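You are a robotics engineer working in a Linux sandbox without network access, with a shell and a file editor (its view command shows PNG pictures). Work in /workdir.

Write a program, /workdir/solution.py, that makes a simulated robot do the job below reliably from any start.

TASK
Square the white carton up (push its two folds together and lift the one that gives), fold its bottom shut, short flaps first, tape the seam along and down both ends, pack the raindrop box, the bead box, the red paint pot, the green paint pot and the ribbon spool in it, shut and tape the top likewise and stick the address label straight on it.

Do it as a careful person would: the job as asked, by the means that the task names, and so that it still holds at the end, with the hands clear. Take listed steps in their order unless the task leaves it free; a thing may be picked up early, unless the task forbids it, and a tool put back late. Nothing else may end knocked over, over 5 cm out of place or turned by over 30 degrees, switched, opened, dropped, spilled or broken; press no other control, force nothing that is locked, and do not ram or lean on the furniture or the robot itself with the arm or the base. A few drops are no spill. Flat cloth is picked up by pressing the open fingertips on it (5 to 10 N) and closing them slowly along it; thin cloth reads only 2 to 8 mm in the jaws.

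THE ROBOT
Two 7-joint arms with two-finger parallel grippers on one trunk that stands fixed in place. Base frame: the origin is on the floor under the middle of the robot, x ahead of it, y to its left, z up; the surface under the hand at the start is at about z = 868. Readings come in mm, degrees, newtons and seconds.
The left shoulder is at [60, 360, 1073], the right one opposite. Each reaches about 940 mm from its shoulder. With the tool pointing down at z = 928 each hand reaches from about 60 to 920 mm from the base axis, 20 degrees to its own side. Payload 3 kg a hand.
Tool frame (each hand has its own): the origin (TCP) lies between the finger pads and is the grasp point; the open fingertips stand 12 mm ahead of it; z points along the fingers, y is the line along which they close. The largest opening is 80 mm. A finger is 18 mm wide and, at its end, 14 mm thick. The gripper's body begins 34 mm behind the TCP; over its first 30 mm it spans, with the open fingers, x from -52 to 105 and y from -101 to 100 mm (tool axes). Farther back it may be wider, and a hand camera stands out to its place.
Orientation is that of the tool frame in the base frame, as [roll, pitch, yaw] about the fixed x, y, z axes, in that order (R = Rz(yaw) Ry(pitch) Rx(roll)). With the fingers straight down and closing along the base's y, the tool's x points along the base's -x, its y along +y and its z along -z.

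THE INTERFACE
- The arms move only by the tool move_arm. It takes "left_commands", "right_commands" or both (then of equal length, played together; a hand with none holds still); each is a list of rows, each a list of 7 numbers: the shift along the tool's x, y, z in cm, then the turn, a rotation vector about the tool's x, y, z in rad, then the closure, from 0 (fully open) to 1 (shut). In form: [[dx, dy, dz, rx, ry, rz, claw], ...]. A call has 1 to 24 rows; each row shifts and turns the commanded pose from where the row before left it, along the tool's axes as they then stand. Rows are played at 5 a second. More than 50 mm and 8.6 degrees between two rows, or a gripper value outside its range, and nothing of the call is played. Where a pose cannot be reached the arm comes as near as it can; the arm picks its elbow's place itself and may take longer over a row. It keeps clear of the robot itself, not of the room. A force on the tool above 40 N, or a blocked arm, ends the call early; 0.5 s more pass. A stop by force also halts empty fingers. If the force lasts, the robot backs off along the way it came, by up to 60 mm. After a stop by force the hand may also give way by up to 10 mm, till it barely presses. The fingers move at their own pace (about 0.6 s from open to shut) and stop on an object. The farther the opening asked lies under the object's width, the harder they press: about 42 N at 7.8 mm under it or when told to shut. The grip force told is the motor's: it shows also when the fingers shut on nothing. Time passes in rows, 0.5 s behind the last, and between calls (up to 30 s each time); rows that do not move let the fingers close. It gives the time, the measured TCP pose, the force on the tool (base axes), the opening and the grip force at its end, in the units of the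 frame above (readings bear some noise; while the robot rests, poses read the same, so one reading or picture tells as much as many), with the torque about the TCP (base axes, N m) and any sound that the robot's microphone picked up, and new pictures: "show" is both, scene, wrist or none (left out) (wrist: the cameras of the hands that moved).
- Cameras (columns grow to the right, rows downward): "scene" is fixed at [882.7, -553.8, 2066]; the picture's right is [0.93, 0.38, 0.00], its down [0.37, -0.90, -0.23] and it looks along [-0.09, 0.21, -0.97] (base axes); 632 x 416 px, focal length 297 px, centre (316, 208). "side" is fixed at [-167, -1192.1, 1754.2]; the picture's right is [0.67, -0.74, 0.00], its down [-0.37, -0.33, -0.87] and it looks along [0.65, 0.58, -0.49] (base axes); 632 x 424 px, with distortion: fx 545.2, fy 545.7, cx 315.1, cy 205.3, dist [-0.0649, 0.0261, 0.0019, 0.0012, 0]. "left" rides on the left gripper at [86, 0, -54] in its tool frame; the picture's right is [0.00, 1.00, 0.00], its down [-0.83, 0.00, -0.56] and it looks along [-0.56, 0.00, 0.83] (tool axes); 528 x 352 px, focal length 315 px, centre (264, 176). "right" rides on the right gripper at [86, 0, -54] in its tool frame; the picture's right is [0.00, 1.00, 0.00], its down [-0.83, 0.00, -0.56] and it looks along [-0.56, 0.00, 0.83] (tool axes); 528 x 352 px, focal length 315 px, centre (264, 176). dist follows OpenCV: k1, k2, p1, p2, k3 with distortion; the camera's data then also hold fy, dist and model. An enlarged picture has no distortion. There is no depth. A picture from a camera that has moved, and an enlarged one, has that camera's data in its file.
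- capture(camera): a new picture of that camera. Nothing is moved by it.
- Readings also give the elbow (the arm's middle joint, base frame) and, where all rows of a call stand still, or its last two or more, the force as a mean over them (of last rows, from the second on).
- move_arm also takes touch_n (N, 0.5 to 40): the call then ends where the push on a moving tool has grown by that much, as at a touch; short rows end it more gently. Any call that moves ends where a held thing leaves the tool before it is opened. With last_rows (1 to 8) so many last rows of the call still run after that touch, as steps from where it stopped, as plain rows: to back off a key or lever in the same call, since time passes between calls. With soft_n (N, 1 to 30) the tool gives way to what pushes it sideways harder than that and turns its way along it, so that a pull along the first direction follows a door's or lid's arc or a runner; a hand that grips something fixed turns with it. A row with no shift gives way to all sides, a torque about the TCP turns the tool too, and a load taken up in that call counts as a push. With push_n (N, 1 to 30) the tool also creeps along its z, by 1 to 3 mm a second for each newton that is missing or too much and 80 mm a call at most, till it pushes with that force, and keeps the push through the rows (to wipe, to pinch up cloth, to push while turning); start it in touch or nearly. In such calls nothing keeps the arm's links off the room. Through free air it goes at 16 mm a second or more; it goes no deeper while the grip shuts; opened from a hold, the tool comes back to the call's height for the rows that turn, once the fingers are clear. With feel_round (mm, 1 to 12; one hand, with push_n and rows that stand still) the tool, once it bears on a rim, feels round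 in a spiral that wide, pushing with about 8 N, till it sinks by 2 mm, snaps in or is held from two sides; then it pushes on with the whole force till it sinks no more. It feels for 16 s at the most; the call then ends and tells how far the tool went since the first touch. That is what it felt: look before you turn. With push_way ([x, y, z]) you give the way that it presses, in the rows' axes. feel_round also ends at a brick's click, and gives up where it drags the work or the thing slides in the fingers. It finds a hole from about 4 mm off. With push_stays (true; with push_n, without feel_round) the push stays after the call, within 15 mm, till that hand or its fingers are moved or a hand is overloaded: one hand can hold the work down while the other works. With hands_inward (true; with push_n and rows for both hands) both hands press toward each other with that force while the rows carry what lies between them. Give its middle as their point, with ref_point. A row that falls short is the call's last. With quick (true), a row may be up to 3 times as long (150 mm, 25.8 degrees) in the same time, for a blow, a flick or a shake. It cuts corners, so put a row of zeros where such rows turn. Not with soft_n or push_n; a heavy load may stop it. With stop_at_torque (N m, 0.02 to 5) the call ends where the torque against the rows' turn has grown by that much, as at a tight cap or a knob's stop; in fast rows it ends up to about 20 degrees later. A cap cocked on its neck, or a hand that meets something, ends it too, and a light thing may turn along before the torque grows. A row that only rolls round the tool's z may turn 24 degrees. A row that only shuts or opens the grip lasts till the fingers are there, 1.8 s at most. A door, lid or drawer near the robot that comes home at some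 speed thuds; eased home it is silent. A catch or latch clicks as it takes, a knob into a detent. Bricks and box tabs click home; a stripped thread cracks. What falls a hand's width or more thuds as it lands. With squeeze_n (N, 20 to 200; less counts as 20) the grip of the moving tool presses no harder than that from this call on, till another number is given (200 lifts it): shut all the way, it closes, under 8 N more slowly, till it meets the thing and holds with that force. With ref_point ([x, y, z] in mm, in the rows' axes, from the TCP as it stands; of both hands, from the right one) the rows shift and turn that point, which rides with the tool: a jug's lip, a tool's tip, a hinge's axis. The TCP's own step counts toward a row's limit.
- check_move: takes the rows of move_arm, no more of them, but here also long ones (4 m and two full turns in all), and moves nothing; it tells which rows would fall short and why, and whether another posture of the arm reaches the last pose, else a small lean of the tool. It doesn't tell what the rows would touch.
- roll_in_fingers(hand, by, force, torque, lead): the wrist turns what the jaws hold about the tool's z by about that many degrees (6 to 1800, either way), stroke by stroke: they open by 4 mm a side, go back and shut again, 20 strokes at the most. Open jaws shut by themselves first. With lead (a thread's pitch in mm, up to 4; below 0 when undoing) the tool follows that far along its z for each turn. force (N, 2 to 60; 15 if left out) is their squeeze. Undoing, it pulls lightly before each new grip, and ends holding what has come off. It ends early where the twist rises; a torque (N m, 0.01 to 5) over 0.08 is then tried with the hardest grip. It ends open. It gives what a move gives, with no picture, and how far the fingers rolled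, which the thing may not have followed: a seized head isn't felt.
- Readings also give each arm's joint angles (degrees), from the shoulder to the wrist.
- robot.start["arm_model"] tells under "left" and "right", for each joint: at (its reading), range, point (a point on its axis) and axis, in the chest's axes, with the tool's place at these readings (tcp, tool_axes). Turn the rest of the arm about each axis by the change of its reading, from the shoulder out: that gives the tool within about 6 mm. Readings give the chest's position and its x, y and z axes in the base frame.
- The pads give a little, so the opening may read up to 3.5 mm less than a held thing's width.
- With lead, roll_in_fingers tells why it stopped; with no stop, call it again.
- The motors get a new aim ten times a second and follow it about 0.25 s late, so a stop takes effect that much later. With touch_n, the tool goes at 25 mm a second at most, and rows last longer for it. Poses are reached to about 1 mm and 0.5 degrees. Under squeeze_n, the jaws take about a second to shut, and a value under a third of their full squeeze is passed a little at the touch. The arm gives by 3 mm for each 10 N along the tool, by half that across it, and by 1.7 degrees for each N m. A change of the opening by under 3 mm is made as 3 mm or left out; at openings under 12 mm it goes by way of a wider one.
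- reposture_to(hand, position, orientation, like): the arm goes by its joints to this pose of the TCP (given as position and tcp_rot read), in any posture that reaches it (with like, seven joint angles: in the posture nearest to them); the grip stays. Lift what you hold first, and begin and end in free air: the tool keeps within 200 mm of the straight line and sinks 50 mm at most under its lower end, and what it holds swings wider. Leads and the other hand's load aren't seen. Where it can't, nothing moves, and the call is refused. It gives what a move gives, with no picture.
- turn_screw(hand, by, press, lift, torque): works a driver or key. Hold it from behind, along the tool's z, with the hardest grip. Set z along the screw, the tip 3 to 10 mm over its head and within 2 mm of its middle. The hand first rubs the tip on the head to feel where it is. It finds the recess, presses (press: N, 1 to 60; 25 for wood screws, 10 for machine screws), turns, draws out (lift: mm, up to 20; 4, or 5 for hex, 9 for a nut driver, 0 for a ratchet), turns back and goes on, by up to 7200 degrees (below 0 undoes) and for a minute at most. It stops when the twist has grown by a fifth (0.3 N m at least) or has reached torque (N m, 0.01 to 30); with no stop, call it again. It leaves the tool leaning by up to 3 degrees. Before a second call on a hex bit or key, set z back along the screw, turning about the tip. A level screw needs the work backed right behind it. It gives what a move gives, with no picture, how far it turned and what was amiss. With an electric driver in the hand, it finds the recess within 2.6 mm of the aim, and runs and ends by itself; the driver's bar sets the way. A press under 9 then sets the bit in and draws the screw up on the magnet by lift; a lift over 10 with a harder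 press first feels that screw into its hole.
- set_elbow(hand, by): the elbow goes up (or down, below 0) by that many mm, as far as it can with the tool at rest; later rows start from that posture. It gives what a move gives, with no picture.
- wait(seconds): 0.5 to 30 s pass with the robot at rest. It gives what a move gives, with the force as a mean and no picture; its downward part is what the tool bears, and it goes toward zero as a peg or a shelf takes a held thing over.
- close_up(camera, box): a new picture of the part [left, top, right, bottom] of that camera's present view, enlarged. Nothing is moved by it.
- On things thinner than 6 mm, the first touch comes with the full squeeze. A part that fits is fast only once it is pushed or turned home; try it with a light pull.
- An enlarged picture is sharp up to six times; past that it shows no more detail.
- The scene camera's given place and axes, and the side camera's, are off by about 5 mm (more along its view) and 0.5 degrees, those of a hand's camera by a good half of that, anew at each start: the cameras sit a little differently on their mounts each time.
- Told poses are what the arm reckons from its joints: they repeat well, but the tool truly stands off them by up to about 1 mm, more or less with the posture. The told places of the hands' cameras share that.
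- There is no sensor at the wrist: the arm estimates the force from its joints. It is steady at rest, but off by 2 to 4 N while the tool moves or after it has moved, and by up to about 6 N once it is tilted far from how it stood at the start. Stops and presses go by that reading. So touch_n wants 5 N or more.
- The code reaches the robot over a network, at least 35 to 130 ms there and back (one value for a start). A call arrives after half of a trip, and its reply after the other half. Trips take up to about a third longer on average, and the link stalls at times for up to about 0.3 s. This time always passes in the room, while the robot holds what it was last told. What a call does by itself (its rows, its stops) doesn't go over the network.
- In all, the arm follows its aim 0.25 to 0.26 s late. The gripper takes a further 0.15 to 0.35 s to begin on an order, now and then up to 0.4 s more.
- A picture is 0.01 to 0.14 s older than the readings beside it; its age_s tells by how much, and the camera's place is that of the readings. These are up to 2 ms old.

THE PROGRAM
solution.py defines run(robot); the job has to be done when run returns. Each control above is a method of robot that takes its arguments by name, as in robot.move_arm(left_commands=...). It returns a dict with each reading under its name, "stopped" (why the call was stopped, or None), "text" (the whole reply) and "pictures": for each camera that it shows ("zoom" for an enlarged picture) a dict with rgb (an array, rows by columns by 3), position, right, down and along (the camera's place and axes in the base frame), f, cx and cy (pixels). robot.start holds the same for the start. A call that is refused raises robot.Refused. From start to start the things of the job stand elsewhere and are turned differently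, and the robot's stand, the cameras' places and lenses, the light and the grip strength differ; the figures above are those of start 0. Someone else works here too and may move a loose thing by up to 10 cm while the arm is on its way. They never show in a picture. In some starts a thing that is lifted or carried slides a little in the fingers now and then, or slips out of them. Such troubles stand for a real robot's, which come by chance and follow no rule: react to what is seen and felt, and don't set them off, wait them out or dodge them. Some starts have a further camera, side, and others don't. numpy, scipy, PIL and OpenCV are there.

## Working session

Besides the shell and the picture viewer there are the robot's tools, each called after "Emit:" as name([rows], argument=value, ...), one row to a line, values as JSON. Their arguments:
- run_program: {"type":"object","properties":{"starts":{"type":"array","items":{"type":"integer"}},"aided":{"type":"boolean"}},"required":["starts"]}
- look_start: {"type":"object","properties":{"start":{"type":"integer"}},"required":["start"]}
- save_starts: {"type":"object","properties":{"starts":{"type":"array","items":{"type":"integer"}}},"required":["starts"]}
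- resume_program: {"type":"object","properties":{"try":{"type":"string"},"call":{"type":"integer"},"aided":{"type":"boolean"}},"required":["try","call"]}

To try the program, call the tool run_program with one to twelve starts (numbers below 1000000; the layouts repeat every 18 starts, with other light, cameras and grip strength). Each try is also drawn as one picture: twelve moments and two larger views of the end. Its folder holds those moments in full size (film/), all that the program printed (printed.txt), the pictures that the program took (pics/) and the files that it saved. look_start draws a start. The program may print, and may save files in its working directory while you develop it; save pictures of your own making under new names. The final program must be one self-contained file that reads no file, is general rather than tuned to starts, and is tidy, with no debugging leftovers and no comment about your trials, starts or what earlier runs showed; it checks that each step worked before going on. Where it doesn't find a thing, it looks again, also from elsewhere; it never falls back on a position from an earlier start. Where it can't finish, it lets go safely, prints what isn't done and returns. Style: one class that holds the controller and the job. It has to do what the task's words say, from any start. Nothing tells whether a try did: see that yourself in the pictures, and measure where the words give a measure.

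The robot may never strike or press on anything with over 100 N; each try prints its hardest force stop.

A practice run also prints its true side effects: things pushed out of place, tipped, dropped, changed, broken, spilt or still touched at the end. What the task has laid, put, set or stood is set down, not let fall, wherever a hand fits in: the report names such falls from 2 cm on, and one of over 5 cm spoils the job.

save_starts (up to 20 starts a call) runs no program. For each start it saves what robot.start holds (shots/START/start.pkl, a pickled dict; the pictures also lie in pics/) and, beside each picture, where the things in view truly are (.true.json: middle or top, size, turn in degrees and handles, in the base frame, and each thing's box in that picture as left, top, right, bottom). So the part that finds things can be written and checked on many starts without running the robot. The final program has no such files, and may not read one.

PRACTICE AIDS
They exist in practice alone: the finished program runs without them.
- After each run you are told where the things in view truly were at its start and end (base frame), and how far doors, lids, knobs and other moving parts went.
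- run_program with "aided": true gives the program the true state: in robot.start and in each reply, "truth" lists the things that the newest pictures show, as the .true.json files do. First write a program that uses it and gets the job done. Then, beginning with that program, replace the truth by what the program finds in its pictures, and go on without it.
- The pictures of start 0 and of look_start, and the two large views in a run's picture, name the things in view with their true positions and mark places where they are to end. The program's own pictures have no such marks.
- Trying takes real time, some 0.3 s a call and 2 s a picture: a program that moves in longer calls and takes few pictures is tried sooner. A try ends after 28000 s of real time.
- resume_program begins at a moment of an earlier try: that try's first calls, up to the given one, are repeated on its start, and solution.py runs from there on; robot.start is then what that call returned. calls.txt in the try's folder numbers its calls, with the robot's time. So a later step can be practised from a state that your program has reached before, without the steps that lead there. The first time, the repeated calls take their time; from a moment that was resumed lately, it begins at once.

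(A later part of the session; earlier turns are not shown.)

```bash
cd /workdir/dev; cat head.py
```

```text
"""Makes up a flat carton, packs five things in it, tapes it shut and labels it.

Lengths are in mm, angles in degrees, forces in N, all in the robot's base frame unless
they go through `at`, which takes the standing carton's frame: origin on the bench under
its middle, x along the seam away from the robot, y to the left, z up.
"""
import contextlib
import functools
import itertools
import math
from types import SimpleNamespace

import cv2
import numpy as np
from scipy import ndimage, optimize
from scipy.spatial.transform import Rotation

X, Y, Z = np.eye(3)


def vec(*values):
    return np.array(values, float)


def norm(v):
    return float(np.linalg.norm(v))


def turn(axis, degrees):
    return Rotation.from_rotvec(axis * math.radians(degrees)).as_matrix()


def sincos(degrees):
    return math.sin(math.radians(degrees)), math.cos(math.radians(degrees))


def wrap(degrees, period=360):
    return (degrees + period / 2) % period - period / 2


def frame(z, x):
    """Tool orientation with the fingers along z and the camera on the side of x."""
    return np.column_stack([x, np.cross(z, x), z])


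def down(yaw=0):
    """Fingers straight down; at yaw 0 the camera is on the robot's side."""
    return turn(Z, yaw) @ frame(-Z, -X)


def outline(middle, yaw, x0, x1, y0, y1):
    """Corners, seen from above, of a rectangle that is given in a turned frame."""
    corners = np.array([[x0, y0], [x1, y0], [x1, y1], [x0, y1]], float)
    return corners @ turn(Z, yaw)[:2, :2].T + middle[:2]


def around(p, reach):
    return p[0] - reach, p[0] + reach, p[1] - reach, p[1] + reach


def gap(a, b):
    """Room between two rectangles; below zero where they overlap."""
    sides = np.array([a[1] - a[0], a[3] - a[0], b[1] - b[0], b[3] - b[0]])
    sides /= np.linalg.norm(sides, axis=1, keepdims=True)
    pa, pb = a @ sides.T, b @ sides.T
    return float(np.maximum(pa.min(0) - pb.max(0), pb.min(0) - pa.max(0)).max())


def block(middle, yaw, box, z0, z1):
    """Corners of a block that stands on `outline(middle, yaw, *box)`."""
    return np.array([(*corner, z) for corner in outline(middle, yaw, *box) for z in (z0, z1)])


def drum(middle, radius, z0, z1):
    return np.array([(*(middle[:2] + radius * vec(*sincos(angle))), z)
                     for angle in range(0, 360, 18) for z in (z0, z1)])


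def project(view, points):
    seen = (points - view.eye) @ view.axes.T
    return seen[..., :2] / np.maximum(seen[..., 2:], 20) * view.focus + view.centre


def sample(view, image, points):
    """The image's values at a grid of points; zero outside it."""
    where = project(view, points).astype(np.float32)
    return cv2.remap(image, where[..., 0], where[..., 1], cv2.INTER_LINEAR)


def shade(view, colour):
    """From 0 to 1, how much each pixel has that colour."""
    red, blue, light = view.red, view.blue, view.light
    margins = {
        "white": lambda: (blue - red + 0.42, 0.25 - blue + red, 0.25 - abs(red), (light + 1.2) / 3),
        "paper": lambda: (blue - red + 0.42, 0.25 - blue + red, 0.25 - abs(red), (light + 0.3) / 3),
        "dark": lambda: (blue - red + 0.42, 0.25 - abs(red), (-0.55 - light) / 3),
        "wood": lambda: (red - 0.1, 0.45 - red, -0.15 - blue, (light + 0.9) / 3),
        "brown": lambda: (red - 0.1, 0.5 - red, -0.15 - blue, (-0.4 - light) / 2),
        "tape": lambda: (red - 0.2, -0.2 - blue),
        "blue": lambda: (blue - red - 0.45,),
        "green": lambda: (-0.1 - red, -0.15 - blue),
        "pink": lambda: (red - 0.2, blue - 0.04 * red, (light + 0.9) / 3),
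        "red": lambda: (red - 0.62 + 0.25 * light, blue + 0.5 * red, 0.04 * red - blue, (light + 1.2) / 3),
        "orange": lambda: (2 * (red - np.clip(0.39 - 0.35 * light, 0.3, 0.5)), -0.65 * red - blue,
                           blue + 1.8 * red, (light + 1) / 3)}[colour]()
    return np.clip(0.5 + 8 * np.minimum.reduce(margins), 0, 1) * view.free


def cover(views, images, solids):
    """Sum and mean of the images' values under the silhouettes of convex solids."""
    total, area = 0, 1
    for view, score in zip(views, images):
        mask = np.zeros(score.shape, np.uint8)
        for solid in solids:
            cv2.fillConvexPoly(mask, cv2.convexHull((project(view, solid) * 16).astype(np.int32)), 1, shift=4)
        mask[FINGER_ROW:] = 0
        count = cv2.countNonZero(mask)
        total, area = total + cv2.mean(score, mask)[0] * count, area + count
    return total, total / area


def share(views, colour, solids):
    """How much of the solids' silhouettes has that colour."""
    return cover(views, [shade(view, colour) for view in views], solids)[1]


def scores(views, colours):
    """From -1 to 1, how much each pixel has the colours, which are given with their weights."""
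    return [np.minimum(sum(weight * shade(view, colour) for colour, weight in colours.items()), 2) - 1
            for view in views]


def fit(views, colours, shape, guesses, steps):
    """Parameters that lay the silhouettes of `shape` over the colours."""
    images = scores(views, colours)

    def misfit(params):
        return -cover(views, images, shape(params))[0]

    best = min((vec(*guess) for guess in guesses), key=misfit)
    for scale in (1, 0.5, 0.15):
        simplex = best + np.vstack([np.zeros(len(best)), np.diag(steps) * scale])
        best = optimize.minimize(misfit, best, method="Nelder-Mead", options={
            "initial_simplex": simplex, "xatol": 0.1, "fatol": 1, "maxfev": 60 * len(best), "adaptive": True}).x
    return best


BENCH = 868.0
HANDS = ("left", "right")
SIDE = {"left": 1, "right": -1}
SHOULDER = {"left": vec(60, 360, 1073), "right": vec(60, -360, 1073)}
PARKED = [-12.0, -38.0, -4.0, 131.0, -3.0, 87.0, -16.0]     # joint angles
ELBOW_OUT = [-65.0, 15.0, 35.0, 90.0, -10.0, 77.0, -45.0]   # keeps the taping arm off the other hand
SHUT_ON_THING = 14      # opening asked for when gripping a small thing
TIP = 12                # from the TCP to the fingertips
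CAMERA = vec(86, 0, -54)                # a hand's camera in its tool frame
CAMERA_PITCH = 34                       # how far it looks across the fingers
PAD_CORNER = vec(3, 39.5, 14)           # what it sees of an open finger's black pad
FINGER_ROW = 254                        # below this row the fingers are in its picture

HALF_LONG, HALF_WIDE = 118.5, 103.5     # the squared carton's outer faces from its middle
BODY = (-HALF_LONG, HALF_LONG, -HALF_WIDE, HALF_WIDE)
SHORT_HINGE, LONG_HINGE = 116.7, 101.7  # the flaps' hinges from its middle
FLAP = 100
FLAP_GRIP = 65                          # from a flap's hinge to the TCP, with the palm on its edge
TOP_UPTURNED, TOP_UPRIGHT = 192, 93.8   # height of the long flaps' hinges
FLOOR = 7.5                             # height of the upright carton's inside
OVER_FLAPS = BENCH + 244                # what hangs in the jaws there clears the open carton
LOWEST = 32                             # any lower over it, the wrist would bear on the flaps
PINCH = 157                             # height at which the lying tube is pinched
TURN_PINCH = 70                         # and the carton, from its bottom, to turn it over
OPEN, SPLAYED, AJAR = (0, 0, 0, 0), (-17, -17, 0, 0), (47, 47)     # flap angles, long ones first
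FLAT = (-146, 146, -315, 115)           # the flat carton about its front wall's middle

GUN_GRIP = vec(-40, -17, 1)             # gun's frame: x to its nose, y to its roll's side
GUN_HAND = turn(Y, 15) @ down()         # leaning to the nose keeps both carton ends in reach
GUN_ROLLER = vec(142, -48, 0)
GUN_ROLL = vec(37, 11, 0)
GUN_TOE = vec(147, -54, -29)
GUN_HANDLE = 22         # between the jaws
ON_END = HALF_LONG + 12                 # the roller's axle when it touches an end wall
ROLLING = 9             # the force on it
TAPE_END = 58           # how far the tape runs down each end
LABEL_PLACE = 51        # from the seam to the label's middle
LABEL_HEIGHT = 75       # on its feeder
LABEL, FEEDER = (-60, 60, -46, 46), (-37, 83, -60, 60)      # both about the label's middle

COLOURS = {"raindrop box": "blue", "bead box": "orange", "red paint pot": "red",
           "green paint pot": "green", "ribbon spool": "pink"}
# name: (width, length, height, round)
THINGS = {"raindrop box": (50, 80, 32, False), "bead box": (45, 60, 35, False),
          "red paint pot": (40, 40, 45, True), "green paint pot": (40, 40, 45, True),
          "ribbon spool": (48, 48, 26, True)}
# The hand fits only into the carton's middle, so the spool rides on the raindrop box.
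SPOTS = (0, -43, -90), (0, 42, 90), (25, 10, 45), (-25, 10, 135), (25, -10, -45), (-25, -10, -135)  # TCP and yaw
# name: (spot, height under the thing, grasp's turn on it, its shift along it)
PACKED = {"raindrop box": (SPOTS[0], 0, 0, 15), "bead box": (SPOTS[1], 0, 90, 13),
          "red paint pot": (SPOTS[2], 0, 0, 0), "green paint pot": (SPOTS[3], 0, 0, 0),
          "ribbon spool": (SPOTS[0], 32, 0, 0)}


def spare(hand, p, along=-Z):
    """How much farther the arm could stretch with its TCP at p and its fingers along that way."""
    wrist = p - 207 * along - SHOULDER[hand]
    ahead = float(wrist @ along)
    return 715 - math.hypot(ahead, norm(wrist - ahead * along) - 88)


def in_reach(hand, p, along=-Z):
    """p, or a point nearer the shoulder that the hand reaches."""
    back = (SHOULDER[hand] - p) * vec(1, 1, 0)
    return next((q for q in (p + back * k for k in np.arange(0, 1, 0.01)) if spare(hand, q, along) > 8), p)


def azimuth(hand, p):
    """The direction from that hand's shoulder to p."""
    arm = p - SHOULDER[hand]
    return math.degrees(math.atan2(arm[1], arm[0]))


class Stuck(Exception):
    """A step did not work and the job cannot go on."""


class Packer:
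    def __init__(self, robot):
        self.robot = robot
        self.reply = robot.start
        self.aim = {hand: self.pose(hand) for hand in HANDS}
        self.opening = {hand: self.width(hand) for hand in HANDS}
        self.heard = ""
        self.mount = {hand: np.zeros(3) for hand in HANDS}      # the cameras' offsets
        self.wood = {hand: vec(190, 146, 94) for hand in HANDS}  # the bench's colour in them
        self.edge = None        # x of the bench's front edge
        self.left_end = None    # y up to which the bench is free of the brown box
        self.flat = None        # places are (point, yaw)
        self.gun = None
        self.label = None
        self.things = {}        # those still on the bench
        self.size = dict(THINGS)    # as they lie
        self.fallen = set()     # those that may lie on another side than at first
        self.squaring = None    # where the carton is squared up, taped and packed
        self.station = None
        self.packing = None
        self.carton = None
        self.top = None         # height of its long flaps' hinges
        self.flaps = OPEN       # angles of the flaps that stand up
        self.skew = 0           # how far it is out of square
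        self.pinch_half = None  # from its middle to the fingertips, while it is pinched
        self.views = []         # the last pictures of it
        self.way_back = []      # for the tape gun, from where it is at work

    # ------------------------------------------------------------------ moving

    def pose(self, hand):
        angles = self.reply[hand + "_tcp_rot"]
        return (vec(*self.reply[hand + "_position"]),
                Rotation.from_euler("xyz", angles, degrees=True).as_matrix())

    def force(self, hand):
        return vec(*self.reply[hand + "_ft_force"])

    def width(self, hand):
        return self.reply[hand + "_gripper_width"]

    def joints(self, hand):
        return vec(*self.reply[hand + "_joint angles"])

    def holds(self, hand, span):
        return span - 7.5 < self.width(hand) < span + 6

    def carries(self, hand):
        return self.width(hand) > SHUT_ON_THING + 6

    def rows(self, ways, mm, deg):
        """Cuts way points (position, orientation, opening; None keeps) into rows."""
        now = {hand: (*self.aim[hand], self.opening[hand]) for hand in ways}
        rows = {hand: [] for hand in ways}
        ends = {hand: [] for hand in ways}
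        for i in range(max(map(len, ways.values()))):
            legs = {}
            for hand, way in ways.items():
                asked = tuple(way[min(i, len(way) - 1)]) + (None, None)
                goal = tuple(old if new is None else new for old, new in zip(now[hand], asked))
                twist = Rotation.from_matrix(now[hand][1].T @ goal[1]).as_rotvec()
                legs[hand] = goal, goal[0] - now[hand][0], twist
            count = max(max(math.ceil(norm(shift) / mm - 1e-6), 1,
                            math.ceil(math.degrees(norm(twist)) / deg - 1e-6))
                        for _, shift, twist in legs.values())
            for hand, (goal, shift, twist) in legs.items():
                p, R, _ = now[hand]
                for _ in range(count):
                    step = R.T @ shift / count / 10
                    rows[hand].append([*map(float, step), *map(float, twist / count),
                                       float(np.clip(1 - goal[2] / 80, 0, 1))])
                    p, R = p + shift / count, R @ Rotation.from_rotvec(twist / count).as_matrix()
                    ends[hand].append((p, R, goal[2]))
                now[hand] = goal
        return rows, ends

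    def move(self, mm=40, deg=8, options=None, **ways):
        """Leads one hand or both through way points; tells whether they got there."""
        rows, ends = self.rows(ways, mm, deg)
        count = len(next(iter(rows.values())))
        for first in range(0, count, 24):
            commands = {hand + "_commands": rows[hand][first:first + 24] for hand in ways}
            self.reply = self.robot.move_arm(**commands, **(options or {}))
            self.heard += self.reply.get("heard") or ""
            failed = bool(self.reply["stopped"]) or "short by" in self.reply["text"]
            for hand in ways:
                p, R, self.opening[hand] = ends[hand][min(first + 24, count) - 1]
                self.aim[hand] = p, R
            if failed:
                self.settle(*(HANDS if self.reply["stopped"] else ways))
                return False
        return True

    def must(self, mm=40, deg=8, **ways):
        if not self.move(mm, deg, **ways):
            raise Stuck(self.reply["stopped"] or "a place is out of reach")

    def attempt(self, *steps):
        """Tells whether the steps went through."""
        try:
            for step in steps:
                step()
        except (Stuck, self.robot.Refused) as trouble:
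            print("Setback:", trouble)
            return False
        return True

    def shift(self, mm=40, **steps):
        self.must(mm, **{hand: [(self.aim[hand][0] + step,)] for hand, step in steps.items()})

    def rise(self, hand, z):
        """Up to that height: straight as far as the arm reaches, then toward the shoulder."""
        p, R = self.aim[hand]
        way = [(in_reach(hand, vec(p[0], p[1], height), R[:, 2]),) for height in np.linspace(p[2], z, 4)[1:]]
        return p[2] > z - 10 or self.move(mm=25, **{hand: way})

    def descend(self, hand, p):
        """Down to p, the last part gently; tells whether the way was free."""
        if self.aim[hand][0][2] > p[2] + 70 and not self.move(mm=25, **{hand: [(p + 60 * Z,)]}):
            return False
        self.true_up(hand)
        return self.move(mm=12, options={"touch_n": 12}, **{hand: [(p,)]})

    def true_up(self, *hands):
        """In free air: forgets what the rows have added up to, which drifts, for the measured position."""
        for hand in hands:
            self.aim[hand] = self.pose(hand)[0], self.aim[hand][1]

    def settle(self, *hands):
        """Takes the measured poses as the commanded ones, as the robot does after a stop."""
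        for hand in hands:
            self.aim[hand] = self.pose(hand)

    def jaws(self, hand, opening):
        self.must(**{hand: [(None, None, opening)] * 4})

    def feel(self, hand, way, newtons, limit, step=1.5):
        """Creeps along `way` till the push has grown by `newtons`; tells how far it went."""
        before, gone = self.force(hand), 0
        while gone < limit:
            self.shift(**{hand: way * step})
            gone += step
            if (before - self.force(hand)) @ way >= newtons:
                return gone
        return None

    def heading(self, hand):
        """Yaw of a hand that points down, unwound by the wrist's last joint."""
        p, R = self.aim[hand]
        wound = azimuth(hand, p) + SIDE[hand] * self.joints(hand)[6]
        return wound + wrap(math.degrees(math.atan2(-R[0, 1], R[1, 1])) - wound)

    def unwound(self, hand, p, yaw):
        """The same yaw within the wrist's range at p, and the room left to its ends."""
        middle = azimuth(hand, p) - SIDE[hand] * 45
        return middle + wrap(yaw - middle), 164 - abs(wrap(yaw - middle))

    def swing(self, hand, p, yaw, opening=None):
        """Way points to p, with the fingers down, turning the way that the wrist can."""
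        start, first = self.aim[hand][0], self.heading(hand)
        last = self.unwound(hand, p, yaw)[0]
        parts = max(1, math.ceil(abs(last - first) / 75))
        return [(start + (p - start) * k / parts, down(first + (last - first) * k / parts), opening)
                for k in range(1, parts + 1)]

    def travel(self, hand, p, yaw, opening=None):
        """Takes a hand over p with its fingers down, high enough to pass all that is on the bench."""
        low = self.carton is None and max(p[1], self.aim[hand][0][1]) < self.left_end - 135
        z = BENCH + 125 if low else OVER_FLAPS
        if not self.rise(hand, z) and self.reply["stopped"]:
            return False
        return self.move(mm=35, **{hand: self.swing(hand, in_reach(hand, vec(p[0], p[1], z)), yaw, opening)})

    def reposture(self, hand, p, R, like):
        angles = Rotation.from_matrix(R).as_euler("xyz", degrees=True)
        with contextlib.suppress(self.robot.Refused):
            self.reply = self.robot.reposture_to(hand=hand, position=p.tolist(), orientation=angles.tolist(), like=like)
        self.settle(hand)

    def swivel(self, hand, by):
        """Swings the elbow outward while the hand stays."""
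        self.reposture(hand, *self.aim[hand], (self.joints(hand) + vec(-by, 0, by, 0, 0, 0, 0)).tolist())

    def park(self, *hands):
        """Takes hands that are clear of things up and aside, into a plain posture."""
        homes = {hand: vec(380, 480 * SIDE[hand], 1230) for hand in hands}
        homes = {hand: home for hand, home in homes.items() if norm(self.aim[hand][0] - home) > 5}
        for hand in homes:
            self.rise(hand, 1160)
        if homes:
            self.move(mm=48, **{hand: self.swing(hand, home, 0) for hand, home in homes.items()})
        for hand, home in homes.items():
            if np.abs(self.joints(hand) - PARKED).max() > 15:
                self.reposture(hand, home, down(), PARKED)
            elif norm(self.pose(hand)[0] - self.aim[hand][0]) > 2.5:
                self.settle(hand)

    def withdraw(self):
        """After a setback: sets down what is pinched between the hands, draws them back and parks them."""
        if self.pinch_half:
            sink = self.aim["left"][0][2] - BENCH - TURN_PINCH
            self.move(mm=10, options={"touch_n": 6}, **{hand: [(self.aim[hand][0] - sink * Z,)] for hand in HANDS})
            self.pinch_half = None
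        for hand in HANDS:
            p, R = self.aim[hand]
            self.move(mm=15, **{hand: [(None, None, max(self.opening[hand], 20))] * 3 + [(p - 60 * R[:, 2],)]})
        self.park(*HANDS)

    def at(self, x, y, z, R=None, opening=None, back=0):
        """Way point in the carton's frame, z from the long flaps' hinges."""
        middle, yaw = self.carton
        M = turn(Z, yaw)
        p = vec(middle[0], middle[1], BENCH + self.top) + M @ vec(x, y, z)
        if R is None:
            return p
        return p - back * (M @ R)[:, 2], M @ R, opening
```

```bash
cd /workdir/dev; sed -n 1,330p job.py
```

```text
    # ---------------------------------------------------------------- planning

    def feeder_outline(self):
        return outline(*self.label, -60, 82, -61, 61)

    def thing_outline(self, name):
        width, length = self.size[name][:2]
        return outline(*self.things[name], -length / 2, length / 2, -width / 2, width / 2)

    def choose_places(self):
        """Where the carton is squared up, taped and packed, clear of the rest and in reach."""
        feeder = self.feeder_outline()
        roll = self.gun[0] + turn(Z, self.gun[1]) @ GUN_ROLL
        behind_gun = outline(vec(self.edge + 385, roll[1]), 0, 0, 200, -300, 150)

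        def station(x, y):
            """Turned so that the right arm is neither folded up at one end nor stretched at the other."""
            return vec(x, y, BENCH), 10 + (580 - x) / 10 + (y + 190) / 25

        def room(place):
            middle, yaw = place
            body = outline(middle, yaw, *BODY)
            return min(body[:, 0].min() - self.edge + 10,
                       gap(body, feeder) - 20,
                       gap(outline(middle, yaw, 0, 200, -35, 35), feeder) - 10,
                       gap(outline(middle, yaw, 100, 260, -280, 0), behind_gun),
                       body[:, 1].min() - roll[1] - 260,
                       spare("left", middle + turn(Z, yaw) @ vec(40, LONG_HINGE, 300)) - 10,
                       middle[0] - 520, 652 - middle[0], 25) - abs(middle[1] + 200) / 50

        self.station = max((station(x, y) for x in range(510, 670, 4) for y in range(-290, -60, 5)), key=room)
        y = self.station[0][1]

        def rightmost(x, z, least):
            """The farthest place to the right, from `least` on, that the left hand has in reach."""
            return next(y for y in np.arange(least, 300, 5) if spare("left", vec(x, y, BENCH + z)) > 15)

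        x = max(self.edge + 112, 505)       # close to the robot, a full quarter turn would bring the arms together
        self.packing = vec(x, rightmost(x + 43, 245, y), BENCH), min(90 + (x - 600) / 8, 90)
        x = self.edge + 100
        self.squaring = vec(x, rightmost(x, 190, roll[1] + 142 - FLAT[2] + 135) - 135, BENCH), 0

    # ------------------------------------------------------------ small things

    def hand_room(self, p, yaw, opening, obstacles):
        """Room round a hand that points down with its TCP at p; obstacles: (outline, top)."""
        reach = opening / 2
        parts = [((-9, 9, reach, reach + 15), -TIP), ((-9, 9, -reach - 15, -reach), -TIP),
                 ((-11, 11, -reach - 26, reach + 26), 14), ((-20, 20, -101, 101), 34),
                 ((20, 52, -17, 17), 43), ((-110, -20, -13, 13), 48), ((-56, 56, -56, 56), 105)]
        return min([gap(outline(p, yaw, *box), shape) for box, height in parts
                    for shape, top in obstacles if top + 3 > p[2] + height], default=99)

    def obstacles(self, but=None):
        found = [(outline(*self.label, *box), BENCH + LABEL_HEIGHT + 2) for box in (FEEDER, LABEL)]
        found.append((outline(vec(self.edge, self.left_end - 6), 0, 0, 500, 0, 400), BENCH + 250))
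        found += [(self.thing_outline(name), BENCH + self.size[name][2])
                  for name in self.things if name != but]
        if self.carton is not None:
            found.append((outline(*self.carton, *BODY), BENCH + 200))
        return found

    def grasp(self, name, by, packing):
        """TCP, yaw and the thing's width between the jaws, with the hand turned `by` on it."""
        width, length, height, is_round = self.size[name]
        middle, lie = self.things[name]
        under, _, off_centre = PACKED[name][1:] if packing else (LOWEST, 0, 0)
        p = middle - turn(Z, lie + by) @ X * (off_centre if self.size[name] == THINGS[name] else 0)
        p[2] = BENCH + max(height - 9, 24, LOWEST - under)      # any lower, a pad would jam in the spool
        return p, lie + by, width if is_round or by % 180 == 0 else length

    def choose_grasp(self, name, hands, packing):
        """The roomiest grasp: its room, the hand and its turn on the thing."""
        width, length, _, is_round = self.size[name]
        obstacles = self.obstacles(but=name)

        def rated(hand, by):
            p, yaw, span = self.grasp(name, by, packing)
            room = self.hand_room(p, yaw, span + 16, obstacles)
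            return min(room, 14) + self.comfort(hand, p, yaw) - (0 if span == width else 5), room, hand, by

        turns = range(PACKED[name][2] if packing else 0, 360, 10 if is_round else 180 if packing or length > 70 else 90)
        return max(rated(hand, by) for hand in hands for by in turns)[1:]

    def comfort(self, hand, p, yaw):
        """Falls as a hand that points down nears the end of its reach or of its wrist's range."""
        return (min(spare(hand, p + 110 * Z) - 10, 0) / 2 + min(self.unwound(hand, p, yaw)[1] - 40, 0) / 3
                - abs(wrap(yaw)) / 200 - norm(p - SHOULDER[hand]) / 200)

    def drag(self, hand, start, yaw, end, end_yaw, opening):
        """Slides a thing along the bench under the fingertips, which bear on its top at `start`."""
        self.travel(hand, start, yaw, opening)
        if self.descend(hand, start + (TIP + 6) * Z) and self.feel(hand, -Z, 8, 16, step=1):
            self.move(mm=10, deg=2, **{hand: [(vec(end[0], end[1], self.aim[hand][0][2]), down(end_yaw))]})
        self.rise(hand, start[2] + 110)

    def drag_clear(self, name, hands, packing):
        """Slides a thing to where the hand has room to grip it."""
        (middle, lie), obstacles = self.things[name], self.obstacles(but=name)

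        def worth(step):
            gaps = []
            for part in (0.5, 1):
                self.things[name] = middle + part * step, lie
                gaps += [gap(self.thing_outline(name), shape) for shape, _ in obstacles]
            return (min(self.choose_grasp(name, hands, packing)[0], 14) + 2 * min(*gaps, 10) - norm(step) / 50
                    + 10 * min(middle[0] + step[0] - self.edge - 45, 0))

        step = max((turn(Z, way) @ X * far for way in range(0, 360, 30) for far in (30, 55, 80)), key=worth)
        self.things[name] = middle + step, lie
        top = middle + self.size[name][2] * Z
        _, hand, yaw = max((min(self.hand_room(p + 4 * Z, yaw, 8, obstacles) for p in (top, top + step)) / 4
                            + self.comfort(hand, top, yaw), hand, yaw) for hand in hands for yaw in range(0, 360, 15))
        self.drag(hand, top, yaw, top + step, yaw, 8)

    def in_the_way(self, name, hands):
        """A neighbour that can be picked up and without which there is room to grip the thing for packing."""
        for other in [each for each in self.things if each != name]:
            place = self.things.pop(other)
            room = self.choose_grasp(name, hands, True)[0]
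            self.things[other] = place
            if min(room, self.choose_grasp(other, hands, False)[0]) > 4:
                return other
        return None

    def make_room(self, name, hand, hands, packing):
        """For a thing that the hand does not fit round: moves the carton, a neighbour or the thing itself."""
        place = self.carton
        if place is not None and gap(self.thing_outline(name), outline(*place, *BODY)) < 40:
            self.place_carton((place[0] - 55 * Y, place[1]), OPEN)
            self.set_aside(name, hands)
            self.place_carton(place, OPEN)
        elif neighbour := packing and self.in_the_way(name, hands):
            self.set_aside(neighbour, hands)
        else:
            self.drag_clear(name, (hand,), packing)

    def take(self, name, hands, packing=False):
        """Picks a thing up; tells the hand, the grasp and the thing's width in it."""
        for tries in range(10):
            room, hand, by = self.choose_grasp(name, hands, packing)
            self.park(*(other for other in HANDS if other != hand))
            p, yaw, span = self.grasp(name, by, packing)
            self.travel(hand, p, yaw, span + 16)
            close = self.hand_room(p + 80 * Z, yaw, span + 16, self.obstacles(but=name)) > 3
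            self.move(**{hand: [(p + 80 * Z if close else None,)] * 3})
            (middle, lie), size = self.things[name], self.size[name]
            found = self.see_thing(name, [self.view(hand)], around(middle, 120))
            if not found:
                self.find_thing(name, hand)
                continue
            self.things[name] = found[0], 0 if self.size[name][3] else lie + wrap(found[1] - lie, 180)
            if norm(found[0] - middle) > 15 or abs(self.things[name][1] - lie) > 15 or self.size[name] != size:
                continue
            if room < 3:
                self.make_room(name, hand, hands, packing)
                continue
            p, yaw, _ = self.grasp(name, by, packing)
            self.move(**{hand: [(p + 60 * Z, down(yaw))]})
            if self.descend(hand, p):
                self.jaws(hand, SHUT_ON_THING)
                self.rise(hand, p[2] + 15)
                if self.holds(hand, span) or name in self.fallen and self.carries(hand):
                    return hand, p, yaw, span
                self.move(mm=12, options={"touch_n": 6}, **{hand: [(p,)]})
                self.jaws(hand, span + 16)
            if tries > 2:
                self.fallen.add(name)
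        raise Stuck(f"could not pick up the {name}")

    def set_down(self, hand, p, above=14):
        """Lowers what the hand holds to p, or till it bears, and lets go."""
        if self.descend(hand, p + above * Z):
            self.feel(hand, -Z, 3, above + 1, step=2.5)
        self.jaws(hand, min(self.width(hand) + 12, 80))

    def zones(self):
        """The parts of the bench that the work on the carton takes up from now on."""
        zones = [outline(*self.station, -175, 230, -200, 175), outline(*self.packing, -140, 175, -160, 125)]
        if self.carton is None:
            zones += [outline(*self.flat, -160, 160, -330, 130), outline(*self.squaring, -170, 170, -340, 165),
                      outline(vec(self.edge + 120, self.station[0][1]), 0, -170, 170, -170, 170)]
        return zones

    def free_spot(self, name, hand, span):
        """Where, and with which yaw, a hand can leave a thing for the left one to pick up again."""
        obstacles, zones = self.obstacles(but=name), self.zones()
        length = sum(self.size[name][:2]) - span

        def worth(place):
            p, yaw = vec(place[0], place[1], BENCH + 20), place[2]
            shape = outline(p, yaw, -length / 2, length / 2, -span / 2, span / 2)
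            apart = min(gap(shape, other) for other, _ in obstacles)
            room = self.hand_room(p, yaw, span + 16, obstacles)
            lack = min(apart - 8, room - 5, self.unwound(hand, p, yaw)[1] - 15,
                       *(spare(each, p + 110 * Z) - 10 for each in (hand, "left")), 0)
            return (100 * lack + 10 * min(*(gap(shape, zone) - 10 for zone in zones), 0)
                    + min(apart, 42) + min(room, 14) + self.comfort(hand, p, yaw) - place[1] / 50)

        x, y, yaw = max(itertools.product(np.arange(45, 300, 15) + self.edge, np.arange(-60, self.left_end - 50, 15),
                                          (0, 90, 180, -90)), key=worth)
        return vec(x, y, BENCH), yaw

    def set_aside(self, name, hands):
        hand, p, _, span = self.take(name, hands)
        spot, yaw = self.free_spot(name, hand, span)
        self.travel(hand, spot, yaw)
        if self.carries(hand):
            self.set_down(hand, vec(spot[0], spot[1], p[2]))
        if self.aim[hand][0][2] > p[2] + 20:
            self.fallen.add(name)
        self.things[name] = vec(*self.aim[hand][0][:2], BENCH), yaw + (0 if span == self.size[name][0] else 90)

    def clear_bench(self):
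        """Moves the things that lie where the carton is to be worked on, or out of reach."""
        for name in sorted(self.things, key=lambda n: -self.things[n][0][1]):
            for _ in range(3):
                self.find_thing(name, "left" if self.things[name][0][1] > -150 else "right")
                if (min(gap(self.thing_outline(name), zone) for zone in self.zones()) > 0
                        and spare("left", self.things[name][0] + 135 * Z) > 5):
                    break
                self.set_aside(name, HANDS)
        self.park(*HANDS)

    # ------------------------------------------------------------- squaring up

    def slide_flat(self):
        """Slides the flat carton under the fingertips to where both hands reach its folds."""
        goal = self.squaring[0]
        for _ in range(5):
            self.find_flat()
            middle, yaw = self.flat
            if norm((middle - goal)[:2]) < 12 and abs(yaw) < 2.5:
                return
            spot = vec(0, -100, 16)
            self.drag("right", middle + turn(Z, yaw) @ spot, yaw, goal + spot, 0, 80)
            self.flat = goal, 0
        raise Stuck("could not slide the flat carton into place")

    def square_up(self):
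        """Pushes the folds together, lifts the right one, and takes the tube between the hands."""
        middle, yaw = self.flat
        M = turn(Z, yaw)

        def at(y, z, R=None, opening=None):
            return vec(middle[0], middle[1], BENCH) + M @ vec(0, y, z), None if R is None else M @ R, opening

        straddle = turn(X, 10) @ down()
        self.must(left=self.swing("left", at(FLAT[3] + 20, 130)[0], yaw - 90, 40))
        self.must(right=self.swing("right", at(FLAT[2] + 26, 130)[0], yaw, 80) + [(None,)] * 2)
        if not self.stayed(self.flat, self.flat_shape, "white", *HANDS):
            raise Stuck("the flat carton has moved")
        self.must(mm=20, left=[at(FLAT[3] + 20, 70)], right=[at(FLAT[2] + 26, 70, straddle)])
        if not (self.descend("left", at(FLAT[3] + 20, 15.5)[0]) and self.descend("right", at(FLAT[2] + 26, 23.2)[0])):
            raise Stuck("something is in the way at the flat carton's folds")
        if not self.squeeze(M @ Y, 24, 32):
            raise Stuck("the flat carton's folds were not felt")
        touch = {hand: (M.T @ (self.pose(hand)[0] - middle))[1] for hand in HANDS}
        give = {hand: (M.T @ (self.aim[hand][0] - middle))[1] - touch[hand] for hand in HANDS}

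        def lift(*angles):
            """From 64 degrees on the wall bears on the left hand's housing, which goes along."""
            ways = {"left": [], "right": []}
            for angle in angles:
                s, c = sincos(angle)
                share = np.interp(angle, (10, 20, 50, 70), (1, 0.6, 0.3, 0.1))
                lean = np.interp(angle, (10, 55), (0, 10))
                along = 76 * (vec(*sincos(max(angle, 64))) - sincos(64))
                ways["left"].append(at(touch["left"] + share * give["left"] + lean * 0.3 - along[1],
                                       15.5 + lean * 0.4 + along[0], turn(X, -lean) @ down(-90)))
                ways["right"].append(at(touch["right"] + share * give["right"] + 200 * (1 - c),
                                        16 + 200 * s - min(angle / 20, 2)))
            self.must(mm=8, **ways)

        lift(5, 10)
        lift(20, 30, 40, 50)
        lift(60, 70)
        lift(80, 86)
        if self.feel("right", -Z, 6, 14, step=1) is None:
            raise Stuck("the carton did not come up")
        wall = touch["right"] - 37 + 190
        far = wall + 2 * HALF_LONG
        self.must(mm=10, left=[at(far + 65, 40)])
        self.must(left=[at(far + 110, 190, down(-90)), at(far + 125, 190, down(), 62),
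                        at(far + 50, PINCH, frame(-Y, -X))])
        self.must(mm=8, left=[at(far + TIP + 1, PINCH)])

        def swung(tilt, opening, z):
            """The right hand turns level while its outer finger keeps the wall up."""
            R = turn(X, tilt) @ down()
            corner = R @ vec(0, -opening / 2, TIP)
            return at(wall - 1 - corner[1] - max(tilt - 90, 0) / 4, z - corner[2], R, opening)

        self.must(mm=8, deg=5, right=[swung(*pose) for pose in (
            (25, 70, 191), (45, 45, 190), (70, 28, 190), (97, 28, 190), (97, 14, 188), (97, 0, 186),
            (97, 0, 186), (90, 0, 186), (90, 20, 167), (90, 40, 147), (90, 62, PINCH - 31), (90, 62, PINCH - 31))])
        if not self.squeeze(M @ Y, 7, 14):
            raise Stuck("the squared carton was not felt between the hands")

    def squeeze(self, across, newtons, limit):
        """Brings the hands together till they press with that force."""
        def push():
            return (self.force("left") - self.force("right")) @ across / 2

        before, gone = push(), 0
        while gone < limit:
            missing = newtons - (push() - before)
            if missing <= 0:
                return True
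            step = float(np.clip(missing * 0.16, 0.5, 2))
            self.shift(left=-across * step, right=across * step)
            gone += step
        return False

    def carry(self, middle, yaw, roll, tilt=0, mm=25):
        """Moves what is pinched between the hands; at roll 0 their cameras are on top."""
        half = self.pinch_half
        ways = {}
        for hand in HANDS:
            R = turn(Z, yaw) @ turn(Y, roll) @ frame(-SIDE[hand] * Y, Z) @ turn(Y, -tilt)
            tip = middle + turn(Z, yaw) @ Y * SIDE[hand] * (half + 9 * abs(sincos(tilt)[0]))
            ways[hand] = [(tip - TIP * R[:, 2], R)]
        self.must(mm=mm, deg=6, **ways)

    def pinch_middle(self):
        tips = [self.aim[hand][0] + TIP * self.aim[hand][1][:, 2] for hand in HANDS]
        return (tips[0] + tips[1]) / 2, norm(tips[0] - tips[1]) / 2

    def lower_pinched(self, across):
        """Sets what is pinched down on the bench and draws the hands back."""
```

```bash
cd /workdir/dev; sed -n 330,642p job.py
```

```text
        """Sets what is pinched down on the bench and draws the hands back."""
        before = self.force("left")[2] + self.force("right")[2]
        for _ in range(14):
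            self.shift(left=-1.5 * Z, right=-1.5 * Z)
            if self.force("left")[2] + self.force("right")[2] - before > 5:
                break
        self.pinch_half = None
        self.shift(mm=3, left=9 * across, right=-9 * across)
        self.shift(left=50 * across + 30 * Z, right=-50 * across + 30 * Z)

    def stand_up(self):
        """Stands the tube on its top flaps, and bends it past square once so that it stays."""
        middle, self.pinch_half = self.pinch_middle()
        goal = vec(self.edge + 120, self.station[0][1], BENCH)
        held = goal + vec(PINCH - HALF_WIDE, 0, 146 + 9)
        self.carry(vec(middle[0], middle[1], held[2] + 110), self.flat[1], -90)
        self.carry(held + 110 * Z, 0, 0)
        self.carry(held, 0, 0)
        bends = [sincos(angle) for angle in (10, 20, 30, 40, 30, 20, 10, 0)]
        self.must(mm=15, **{hand: [(self.aim[hand][0] + SHORT_HINGE * vec((side - 1) * s, side * (c - 1), 0),)
                                   for s, c in bends] for hand, side in SIDE.items()})
        self.lower_pinched(Y)
        self.carton, self.top = (goal, 90), TOP_UPTURNED

    def erect(self):
        for _ in range(3):
            self.clear_bench()
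            self.slide_flat()
            if self.attempt(self.square_up):
                self.stand_up()
                return
            self.withdraw()
        raise Stuck("could not square the carton up")

    def flap_grip(self, hand, splay=0, skew=0, lift=0, back=0):
        """Way point for jaws round that hand's long flap, bent outward by `splay`."""
        side = SIDE[hand]
        (s, c), (ahead, aside) = sincos(splay), sincos(skew)
        return self.at(side * (55 - LONG_HINGE * ahead), side * (LONG_HINGE * aside + FLAP_GRIP * s),
                       FLAP_GRIP * c + lift, turn(X, -side * splay) @ down(-90 - 90 * side), back=back)

    def grip_flaps(self):
        """Takes both long flaps. The palms bear on their edges first, so that the carton stays."""
        splay, skew = -self.flaps[0], self.skew
        for hand in HANDS:
            above = self.flap_grip(hand, splay, skew, back=68)
            self.must(**{hand: self.swing(hand, above[0], self.carton[1] - 90 - 90 * SIDE[hand], 44) + [above]})
            self.must(mm=15, **{hand: [self.flap_grip(hand, splay, skew, back=4)]})
        if all(self.feel(hand, self.aim[hand][1][:, 2], 3, 10) for hand in HANDS):
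            self.must(**{hand: [(None, None, 0)] * 5 for hand in HANDS})
        if not all(1.5 < self.width(hand) < 8 for hand in HANDS):
            raise Stuck("a long flap is not in the jaws")

    def place_carton(self, place, flaps):
        """Carries the open carton there by its long flaps, squares it, and bends them as asked."""
        for slack in (1, 1, 1, 1.5, 2, 2):
            self.find_carton()
            middle, yaw = self.carton
            if (norm(middle - place[0]) < 12 * slack and abs(yaw - place[1]) < 5 * slack and abs(self.skew) < 5
                    and self.flaps == flaps):
                return
            if not self.attempt(self.grip_flaps):
                self.withdraw()
                continue
            if not self.attempt(lambda: self.carry_by_flaps(place, flaps)):
                self.carton = vec(*self.pinch_middle()[0][:2], BENCH), self.heading("right")
                self.move(mm=4, options={"touch_n": 8}, **{hand: [(self.aim[hand][0] - 12 * Z,)] for hand in HANDS})
            self.must(**{hand: [(None, None, 44)] * 4 for hand in HANDS})
            for hand in HANDS[::-1]:
                self.shift(**{hand: -75 * self.aim[hand][1][:, 2]})
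                self.park(hand)
        raise Stuck("could not set the carton square in its place")

    def carry_by_flaps(self, place, flaps):
        (middle, yaw), splay = self.carton, -self.flaps[0]
        ways = {hand: [self.flap_grip(hand, splay, self.skew, 12)] for hand in HANDS}
        for k in np.linspace(0, 1, 10)[1:]:
            self.carton = middle + (place[0] - middle) * k ** 2, yaw + (place[1] - yaw) * k
            for hand in HANDS:
                ways[hand].append(self.flap_grip(hand, splay, self.skew * (1 - k), 12))
        self.must(mm=15, deg=4, **ways)
        if self.top == TOP_UPTURNED and self.flaps == OPEN:
            self.train_creases()
        self.must(mm=4, **{hand: [self.flap_grip(hand, splay, lift=-1)] for hand in HANDS})
        if self.flaps != flaps:
            self.must(deg=7, **{hand: [self.flap_grip(hand, angle, lift=-1) for angle in (13, 26, 40, 28, 17)]
                                for hand in HANDS})
            self.flaps = flaps

    def train_creases(self):
        """Folds the tube nearly flat the other way, after which it springs back to square."""
        poses = [(splay, 0) for splay in (9, 18, 26)] + [(26, skew) for skew in range(16, 81, 16)]
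        self.must(mm=15, deg=5, **{hand: [self.flap_grip(hand, *pose, 12) for pose in poses + poses[-2::-1] + [(0, 0)]]
                                   for hand in HANDS})

    # ----------------------------------------------------------------- folding

    def on_long_flap(self, hand, angle, x, radius=72, off=0, tilt=None):
        """Way point for shut fingers on the outside of that hand's long flap."""
        side = SIDE[hand]
        s, c = sincos(angle)
        R = turn(X, -side * (90 - (np.clip(angle, 10, 55) if tilt is None else tilt))) @ down()
        return self.at(x, side * (LONG_HINGE - radius * s + (4 + off) * c),
                       radius * c + (4 + off) * s, R, 0, back=TIP)

    def fold_short_flaps(self):
        """Bears on each short flap's edge, so that the carton stays, and leads it in; holds both."""
        R = turn(X, 20) @ down(-90)
        self.must(right=self.swing("right", self.at(-90, -90, 145), self.carton[1] - 90, 0))
        for end in (-1, 1)[len(OPEN) - len(self.flaps):]:
            def on_edge(angle, lift):
                """The hand leans back to reach the far flap while that is upright."""
                s, c = sincos(angle)
                lean = turn(Y, min(angle - 45, 0) / 4 if end > 0 else 0)
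                return self.at(end * (SHORT_HINGE + 4 - (FLAP + 2) * s), 0, FLAP * c + lift, lean @ R, 0, back=TIP)

            for first in (0, 14, 28):
                self.must(mm=25, right=[on_edge(first, 20), on_edge(first, 5)])
                free = self.force("right")[2]
                gone = self.feel("right", -Z, 5, 11, step=1)
                if gone:
                    break
            lift = 5 - (gone or 5)
            for angle in range(first + 5, 21, 5):
                self.must(right=[on_edge(angle, lift)])
                lift += float(np.clip((self.force("right")[2] - free - 6) / 4, -1, 1))
            self.press(right=[on_edge(angle, lift) for angle in (30, 45, 60, 75, 90, 103)])
            self.must(mm=20, right=[on_edge(angle, lift) for angle, lift in ((80, 0), (60, 0), (45, 5), (45, 50))])
            self.flaps = self.flaps[:-1]
        self.flaps = AJAR
        self.must(right=[self.at(0, 0, 115, R, 80, back=TIP)] * 3 + [self.at(0, 0, 80, R, back=TIP)])
        self.must(mm=8, right=[self.at(0, 0, 40, R, back=TIP), self.at(0, 0, 10, R, 56, back=TIP),
                               self.at(0, 2, 0, turn(X, 28) @ down(-90), back=TIP)])

    def fold_long_flaps(self):
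        """Folds the left long flap over the short ones while they are held, then the right."""
        def flap(hand, angles, **how):
            return [self.on_long_flap(hand, angle, -64 if hand == "left" else 20, **how) for angle in angles]

        start = flap("left", [-20], off=50)[0]
        self.must(left=[(start[0] + 130 * Z, start[1], 0), start] + flap("left", [-20], off=10))
        self.press(left=flap("left", (0, 15, 30, 45, 60)))
        if self.aim["right"][0][2] < self.at(0, 0, 60)[2]:
            R = turn(X, 28) @ down(-90)
            self.must(mm=15, right=[self.at(0, -30, 70, R), self.at(0, -50, 160, R, 0)])
        self.press(left=flap("left", (75, 90)))
        start = flap("right", [-20], off=50)[0]
        self.must(right=[self.at(0, -200, 170, turn(X, 28) @ down()), (start[0] + 60 * Z, start[1])]
                  + flap("right", [-20], off=10))
        self.press(right=flap("right", (0, 20, 40, 60, 75, 90), radius=60))
        self.must(mm=10, left=flap("left", (75, 60)) + flap("left", [40], off=80),
                  right=flap("right", (75, 60), radius=60) + flap("right", [40], off=80))

    def even_flaps(self):
        """Presses both long flaps once, so that they rest alike and the carton stays when they are held."""
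        self.shift(right=-80 * Y)
        self.hold_flaps()
        self.shift(mm=20, left=100 * Z)
        self.find_carton()

    def press(self, **ways):
        """Goes through way points one by one, as far as the other arm allows, and gives up where a flap resists."""
        (hand, way), = ways.items()
        before = self.force(hand)
        for point in way:
            self.move(mm=8, **{hand: [point]})
            if self.reply["stopped"] or norm(self.force(hand) - before) > 22:
                raise Stuck("a flap is jammed")

    def fold_shut(self):
        self.place_carton(self.station, SPLAYED)
        steps = self.fold_short_flaps, self.fold_long_flaps
        for _ in range(3):
            if not self.attempt(*steps):
                self.withdraw()
            left, right = self.find_carton()[:2]
            if min(left, right) > 30:
                self.even_flaps()
                return
            if left > 30:
                steps = (self.fold_long_flaps,)
        raise Stuck("could not fold the flaps in")

    # ------------------------------------------------------------------ taping

    def hold_flaps(self):
        """The left hand presses both long flaps flat at the seam's near end, leaning off the other arm's way."""
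        R = turn(Z, -28) @ turn(Y, -30) @ down()
        self.must(left=[(vec(640, 80, 1210),)])     # with the arm stretched first, its elbow stays outside
        self.must(left=[self.at(-80, 0, 130, R, 80, back=TIP)] * 3 + [self.at(-80, 0, 82, R, 80, back=TIP)])
        self.must(mm=8, left=[self.at(-80, 0, z, R, opening, back=TIP)
                              for z, opening in ((60, 80), (40, 62), (20, 51), (8, 49), (4, 49))])
        if not self.feel("left", -Z, 12, 18, step=1):
            raise Stuck("the flaps were not felt")

    def take_gun(self):
        for _ in range(4):
            self.find_gun()
            self.reposture("right", *self.aim["right"], ELBOW_OUT)
            middle, yaw = self.gun
            p = middle + turn(Z, yaw) @ GUN_GRIP
            self.must(right=self.swing("right", p + 110 * Z, yaw, 52) + [(p + 60 * Z, turn(Z, yaw) @ GUN_HAND)] * 3)
            if (self.stayed(self.gun, self.gun_shape, "red", "right")
                    and self.move(mm=15, options={"touch_n": 10}, right=[(p,)])):
                self.jaws("right", 0)
                if self.holds("right", GUN_HANDLE):
                    return
                self.jaws("right", 52)
            self.shift(right=120 * Z)
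        raise Stuck("could not pick up the tape gun")

    def gun_tipping(self, place):
        """Way from lying to nearly upright with the nose on the bench; level, it would sag in the jaws."""
        middle, yaw = place
        start, end = middle + turn(Z, yaw) @ GUN_GRIP, vec(self.edge + 20, self.station[0][1] - 300, 0)
        way = []
        for k in np.linspace(0, 1, 9):
            G = turn(Z, yaw + (-5 - yaw) * k) @ turn(Y, 45 * k) @ turn(X, 60 * k)
            p = start + (end - start) * k
            p[2] = BENCH + (G @ (GUN_GRIP - GUN_TOE))[2]
            way.append((p, G @ GUN_HAND))
        return way

    def roller_at(self, x, z, slope, y=0):
        """Way point that puts the gun's roller there; at slope 90 its nose points down.

        Beside the carton the gun is turned to the right, or its handle would meet the forearm."""
        s, c = sincos(slope)
        nose, roll = vec(c, 0, -s), vec(s, 0, c)
        G = turn(Z, (self.carton[1] + 5) * y / 270) @ np.column_stack([nose, roll, np.cross(nose, roll)])
        return self.at(*(vec(x, y, z) + G @ (GUN_GRIP - GUN_ROLLER)), G @ GUN_HAND, 0)

    def roll_on_end(self, end, first, last, slope):
        """Feels for an end wall and rolls along it. The gun twists in the jaws, so pressing takes a growing lead."""
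        lead = float(np.interp(self.reply["right_grip_force"], (22, 42), (15, 10))) * (1 if end > 0 else 0.7)
        self.must(mm=10, right=[self.roller_at(end * (ON_END + 9), first, slope)])
        gone = self.feel("right", turn(Z, self.carton[1]) @ X * -end, 5, 18) or 18
        self.must(mm=8, right=[self.roller_at(end * (ON_END + 9 - gone - lead), last, slope)])

    def roll_on_top(self, stops, z, free):
        """Rolls along the seam with an even force; tells the roller's last height."""
        for x in stops:
            self.must(mm=10, right=[self.roller_at(x, z, 86)])
            z += 0.2 * float(np.clip(self.force("right")[2] - free[2] - ROLLING, -6, 6))
        return z

    def roll_tape(self):
        """Up the far end, along the seam, down the near end, and off."""
        far, near = ON_END, -ON_END
        beside = [self.roller_at(-20, -20, 45, y=-270), self.roller_at(70, 30, 65, y=-150)]
        behind = [self.roller_at(far + 10, 26, 72), self.roller_at(far + 10, 0, 78),
                  self.roller_at(far + 10, -TAPE_END, 84)]
        self.must(mm=25, deg=5, right=self.gun_tipping(self.gun))
        self.way_back = beside[::-1]
        self.must(mm=25, deg=5, right=beside + behind[:1])
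        self.way_back = (beside + behind[:2])[::-1]
        self.must(mm=20, right=behind[1:] + [self.roller_at(far + 9, -TAPE_END, 90)])
        free = self.force("right")
        self.heard = ""
        self.roll_on_end(1, -TAPE_END, 0, 91)
        if "rip" not in self.heard:
            raise Stuck("the tape does not stick")
        self.heard = ""
        self.must(mm=8, right=[self.roller_at(far, 2, 90), self.roller_at(far - 3, 20, 86),
                               self.roller_at(HALF_LONG - 11, 20, 86)])
        self.way_back = [self.roller_at(40, 45, 80)] + beside[::-1]
        gone = self.feel("right", -Z, ROLLING - 2, 16, step=1)
        if gone is None:
            raise Stuck("the tape gun did not meet the carton's top")
        z = self.roll_on_top((HALF_LONG - 16, 85, 55, 20, -20), 20 - gone, free)
        self.shift(left=15 * Z)
        self.must(left=[self.at(-90, 100, 50, turn(Y, -30) @ down(), 0),
                        self.on_long_flap("left", 90, 0, 30, off=20, tilt=45),
                        self.on_long_flap("left", 90, 0, 30, off=4, tilt=45)])
        self.feel("left", -Z, 18, 14)
        z = self.roll_on_top((-24, -55, -85, -HALF_LONG + 10), z, free)
        self.must(mm=10, right=[self.roller_at(-HALF_LONG, z + 6, 86)])
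        shoulder, lean = self.joints("right")[:2]
        if abs(lean) < 8:       # the upper arm is upright: its housing can be turned off the handle's way
            self.swivel("right", shoulder + 8)
        self.must(mm=10, deg=6, right=[self.roller_at(near + 3, z + 6, 40), self.roller_at(near - 8, 8, 30),
                                       self.roller_at(near - 9, -4, 27)])
        whole = "snap" not in self.heard
        off = self.roller_at(near - 105, -TAPE_END + 15, 78)
        self.way_back = [off, self.roller_at(-200, -20, 70, y=-150), self.roller_at(-90, -20, 45, y=-270)]
        self.roll_on_end(-1, -16, -TAPE_END, 27)
        self.must(mm=6, deg=4, right=[self.roller_at(near - 4, -TAPE_END, 30), self.roller_at(near - 5, -TAPE_END, 50)])
        self.must(mm=20, right=[off])
        if not whole:
            raise Stuck("the tape parted")

    def tape(self):
        """Tapes the seam and puts the gun back; if the gun slips out, it is picked up where it fell."""
        home = None
        for _ in range(3):
            self.find_gun()
            self.hold_flaps()
            self.take_gun()
            home, self.way_back = home or self.gun, []
            rolled = self.attempt(self.roll_tape)
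            for point in self.way_back + self.gun_tipping(home)[::-1]:
                if self.holds("right", GUN_HANDLE):
                    self.move(mm=25, deg=5, right=[point])
            dropped = not self.holds("right", GUN_HANDLE)
            self.move(right=[(None, None, 52)] * 4 + [(self.aim["right"][0] + 120 * Z,)])
            self.move(left=[(self.aim["left"][0] + 80 * Z,)])
            self.flaps = ()
            self.find_carton()
            if rolled and not dropped and self.tape_shows():
                return
            self.flaps = AJAR
            self.find_carton()
        raise Stuck("could not tape the seam")
```

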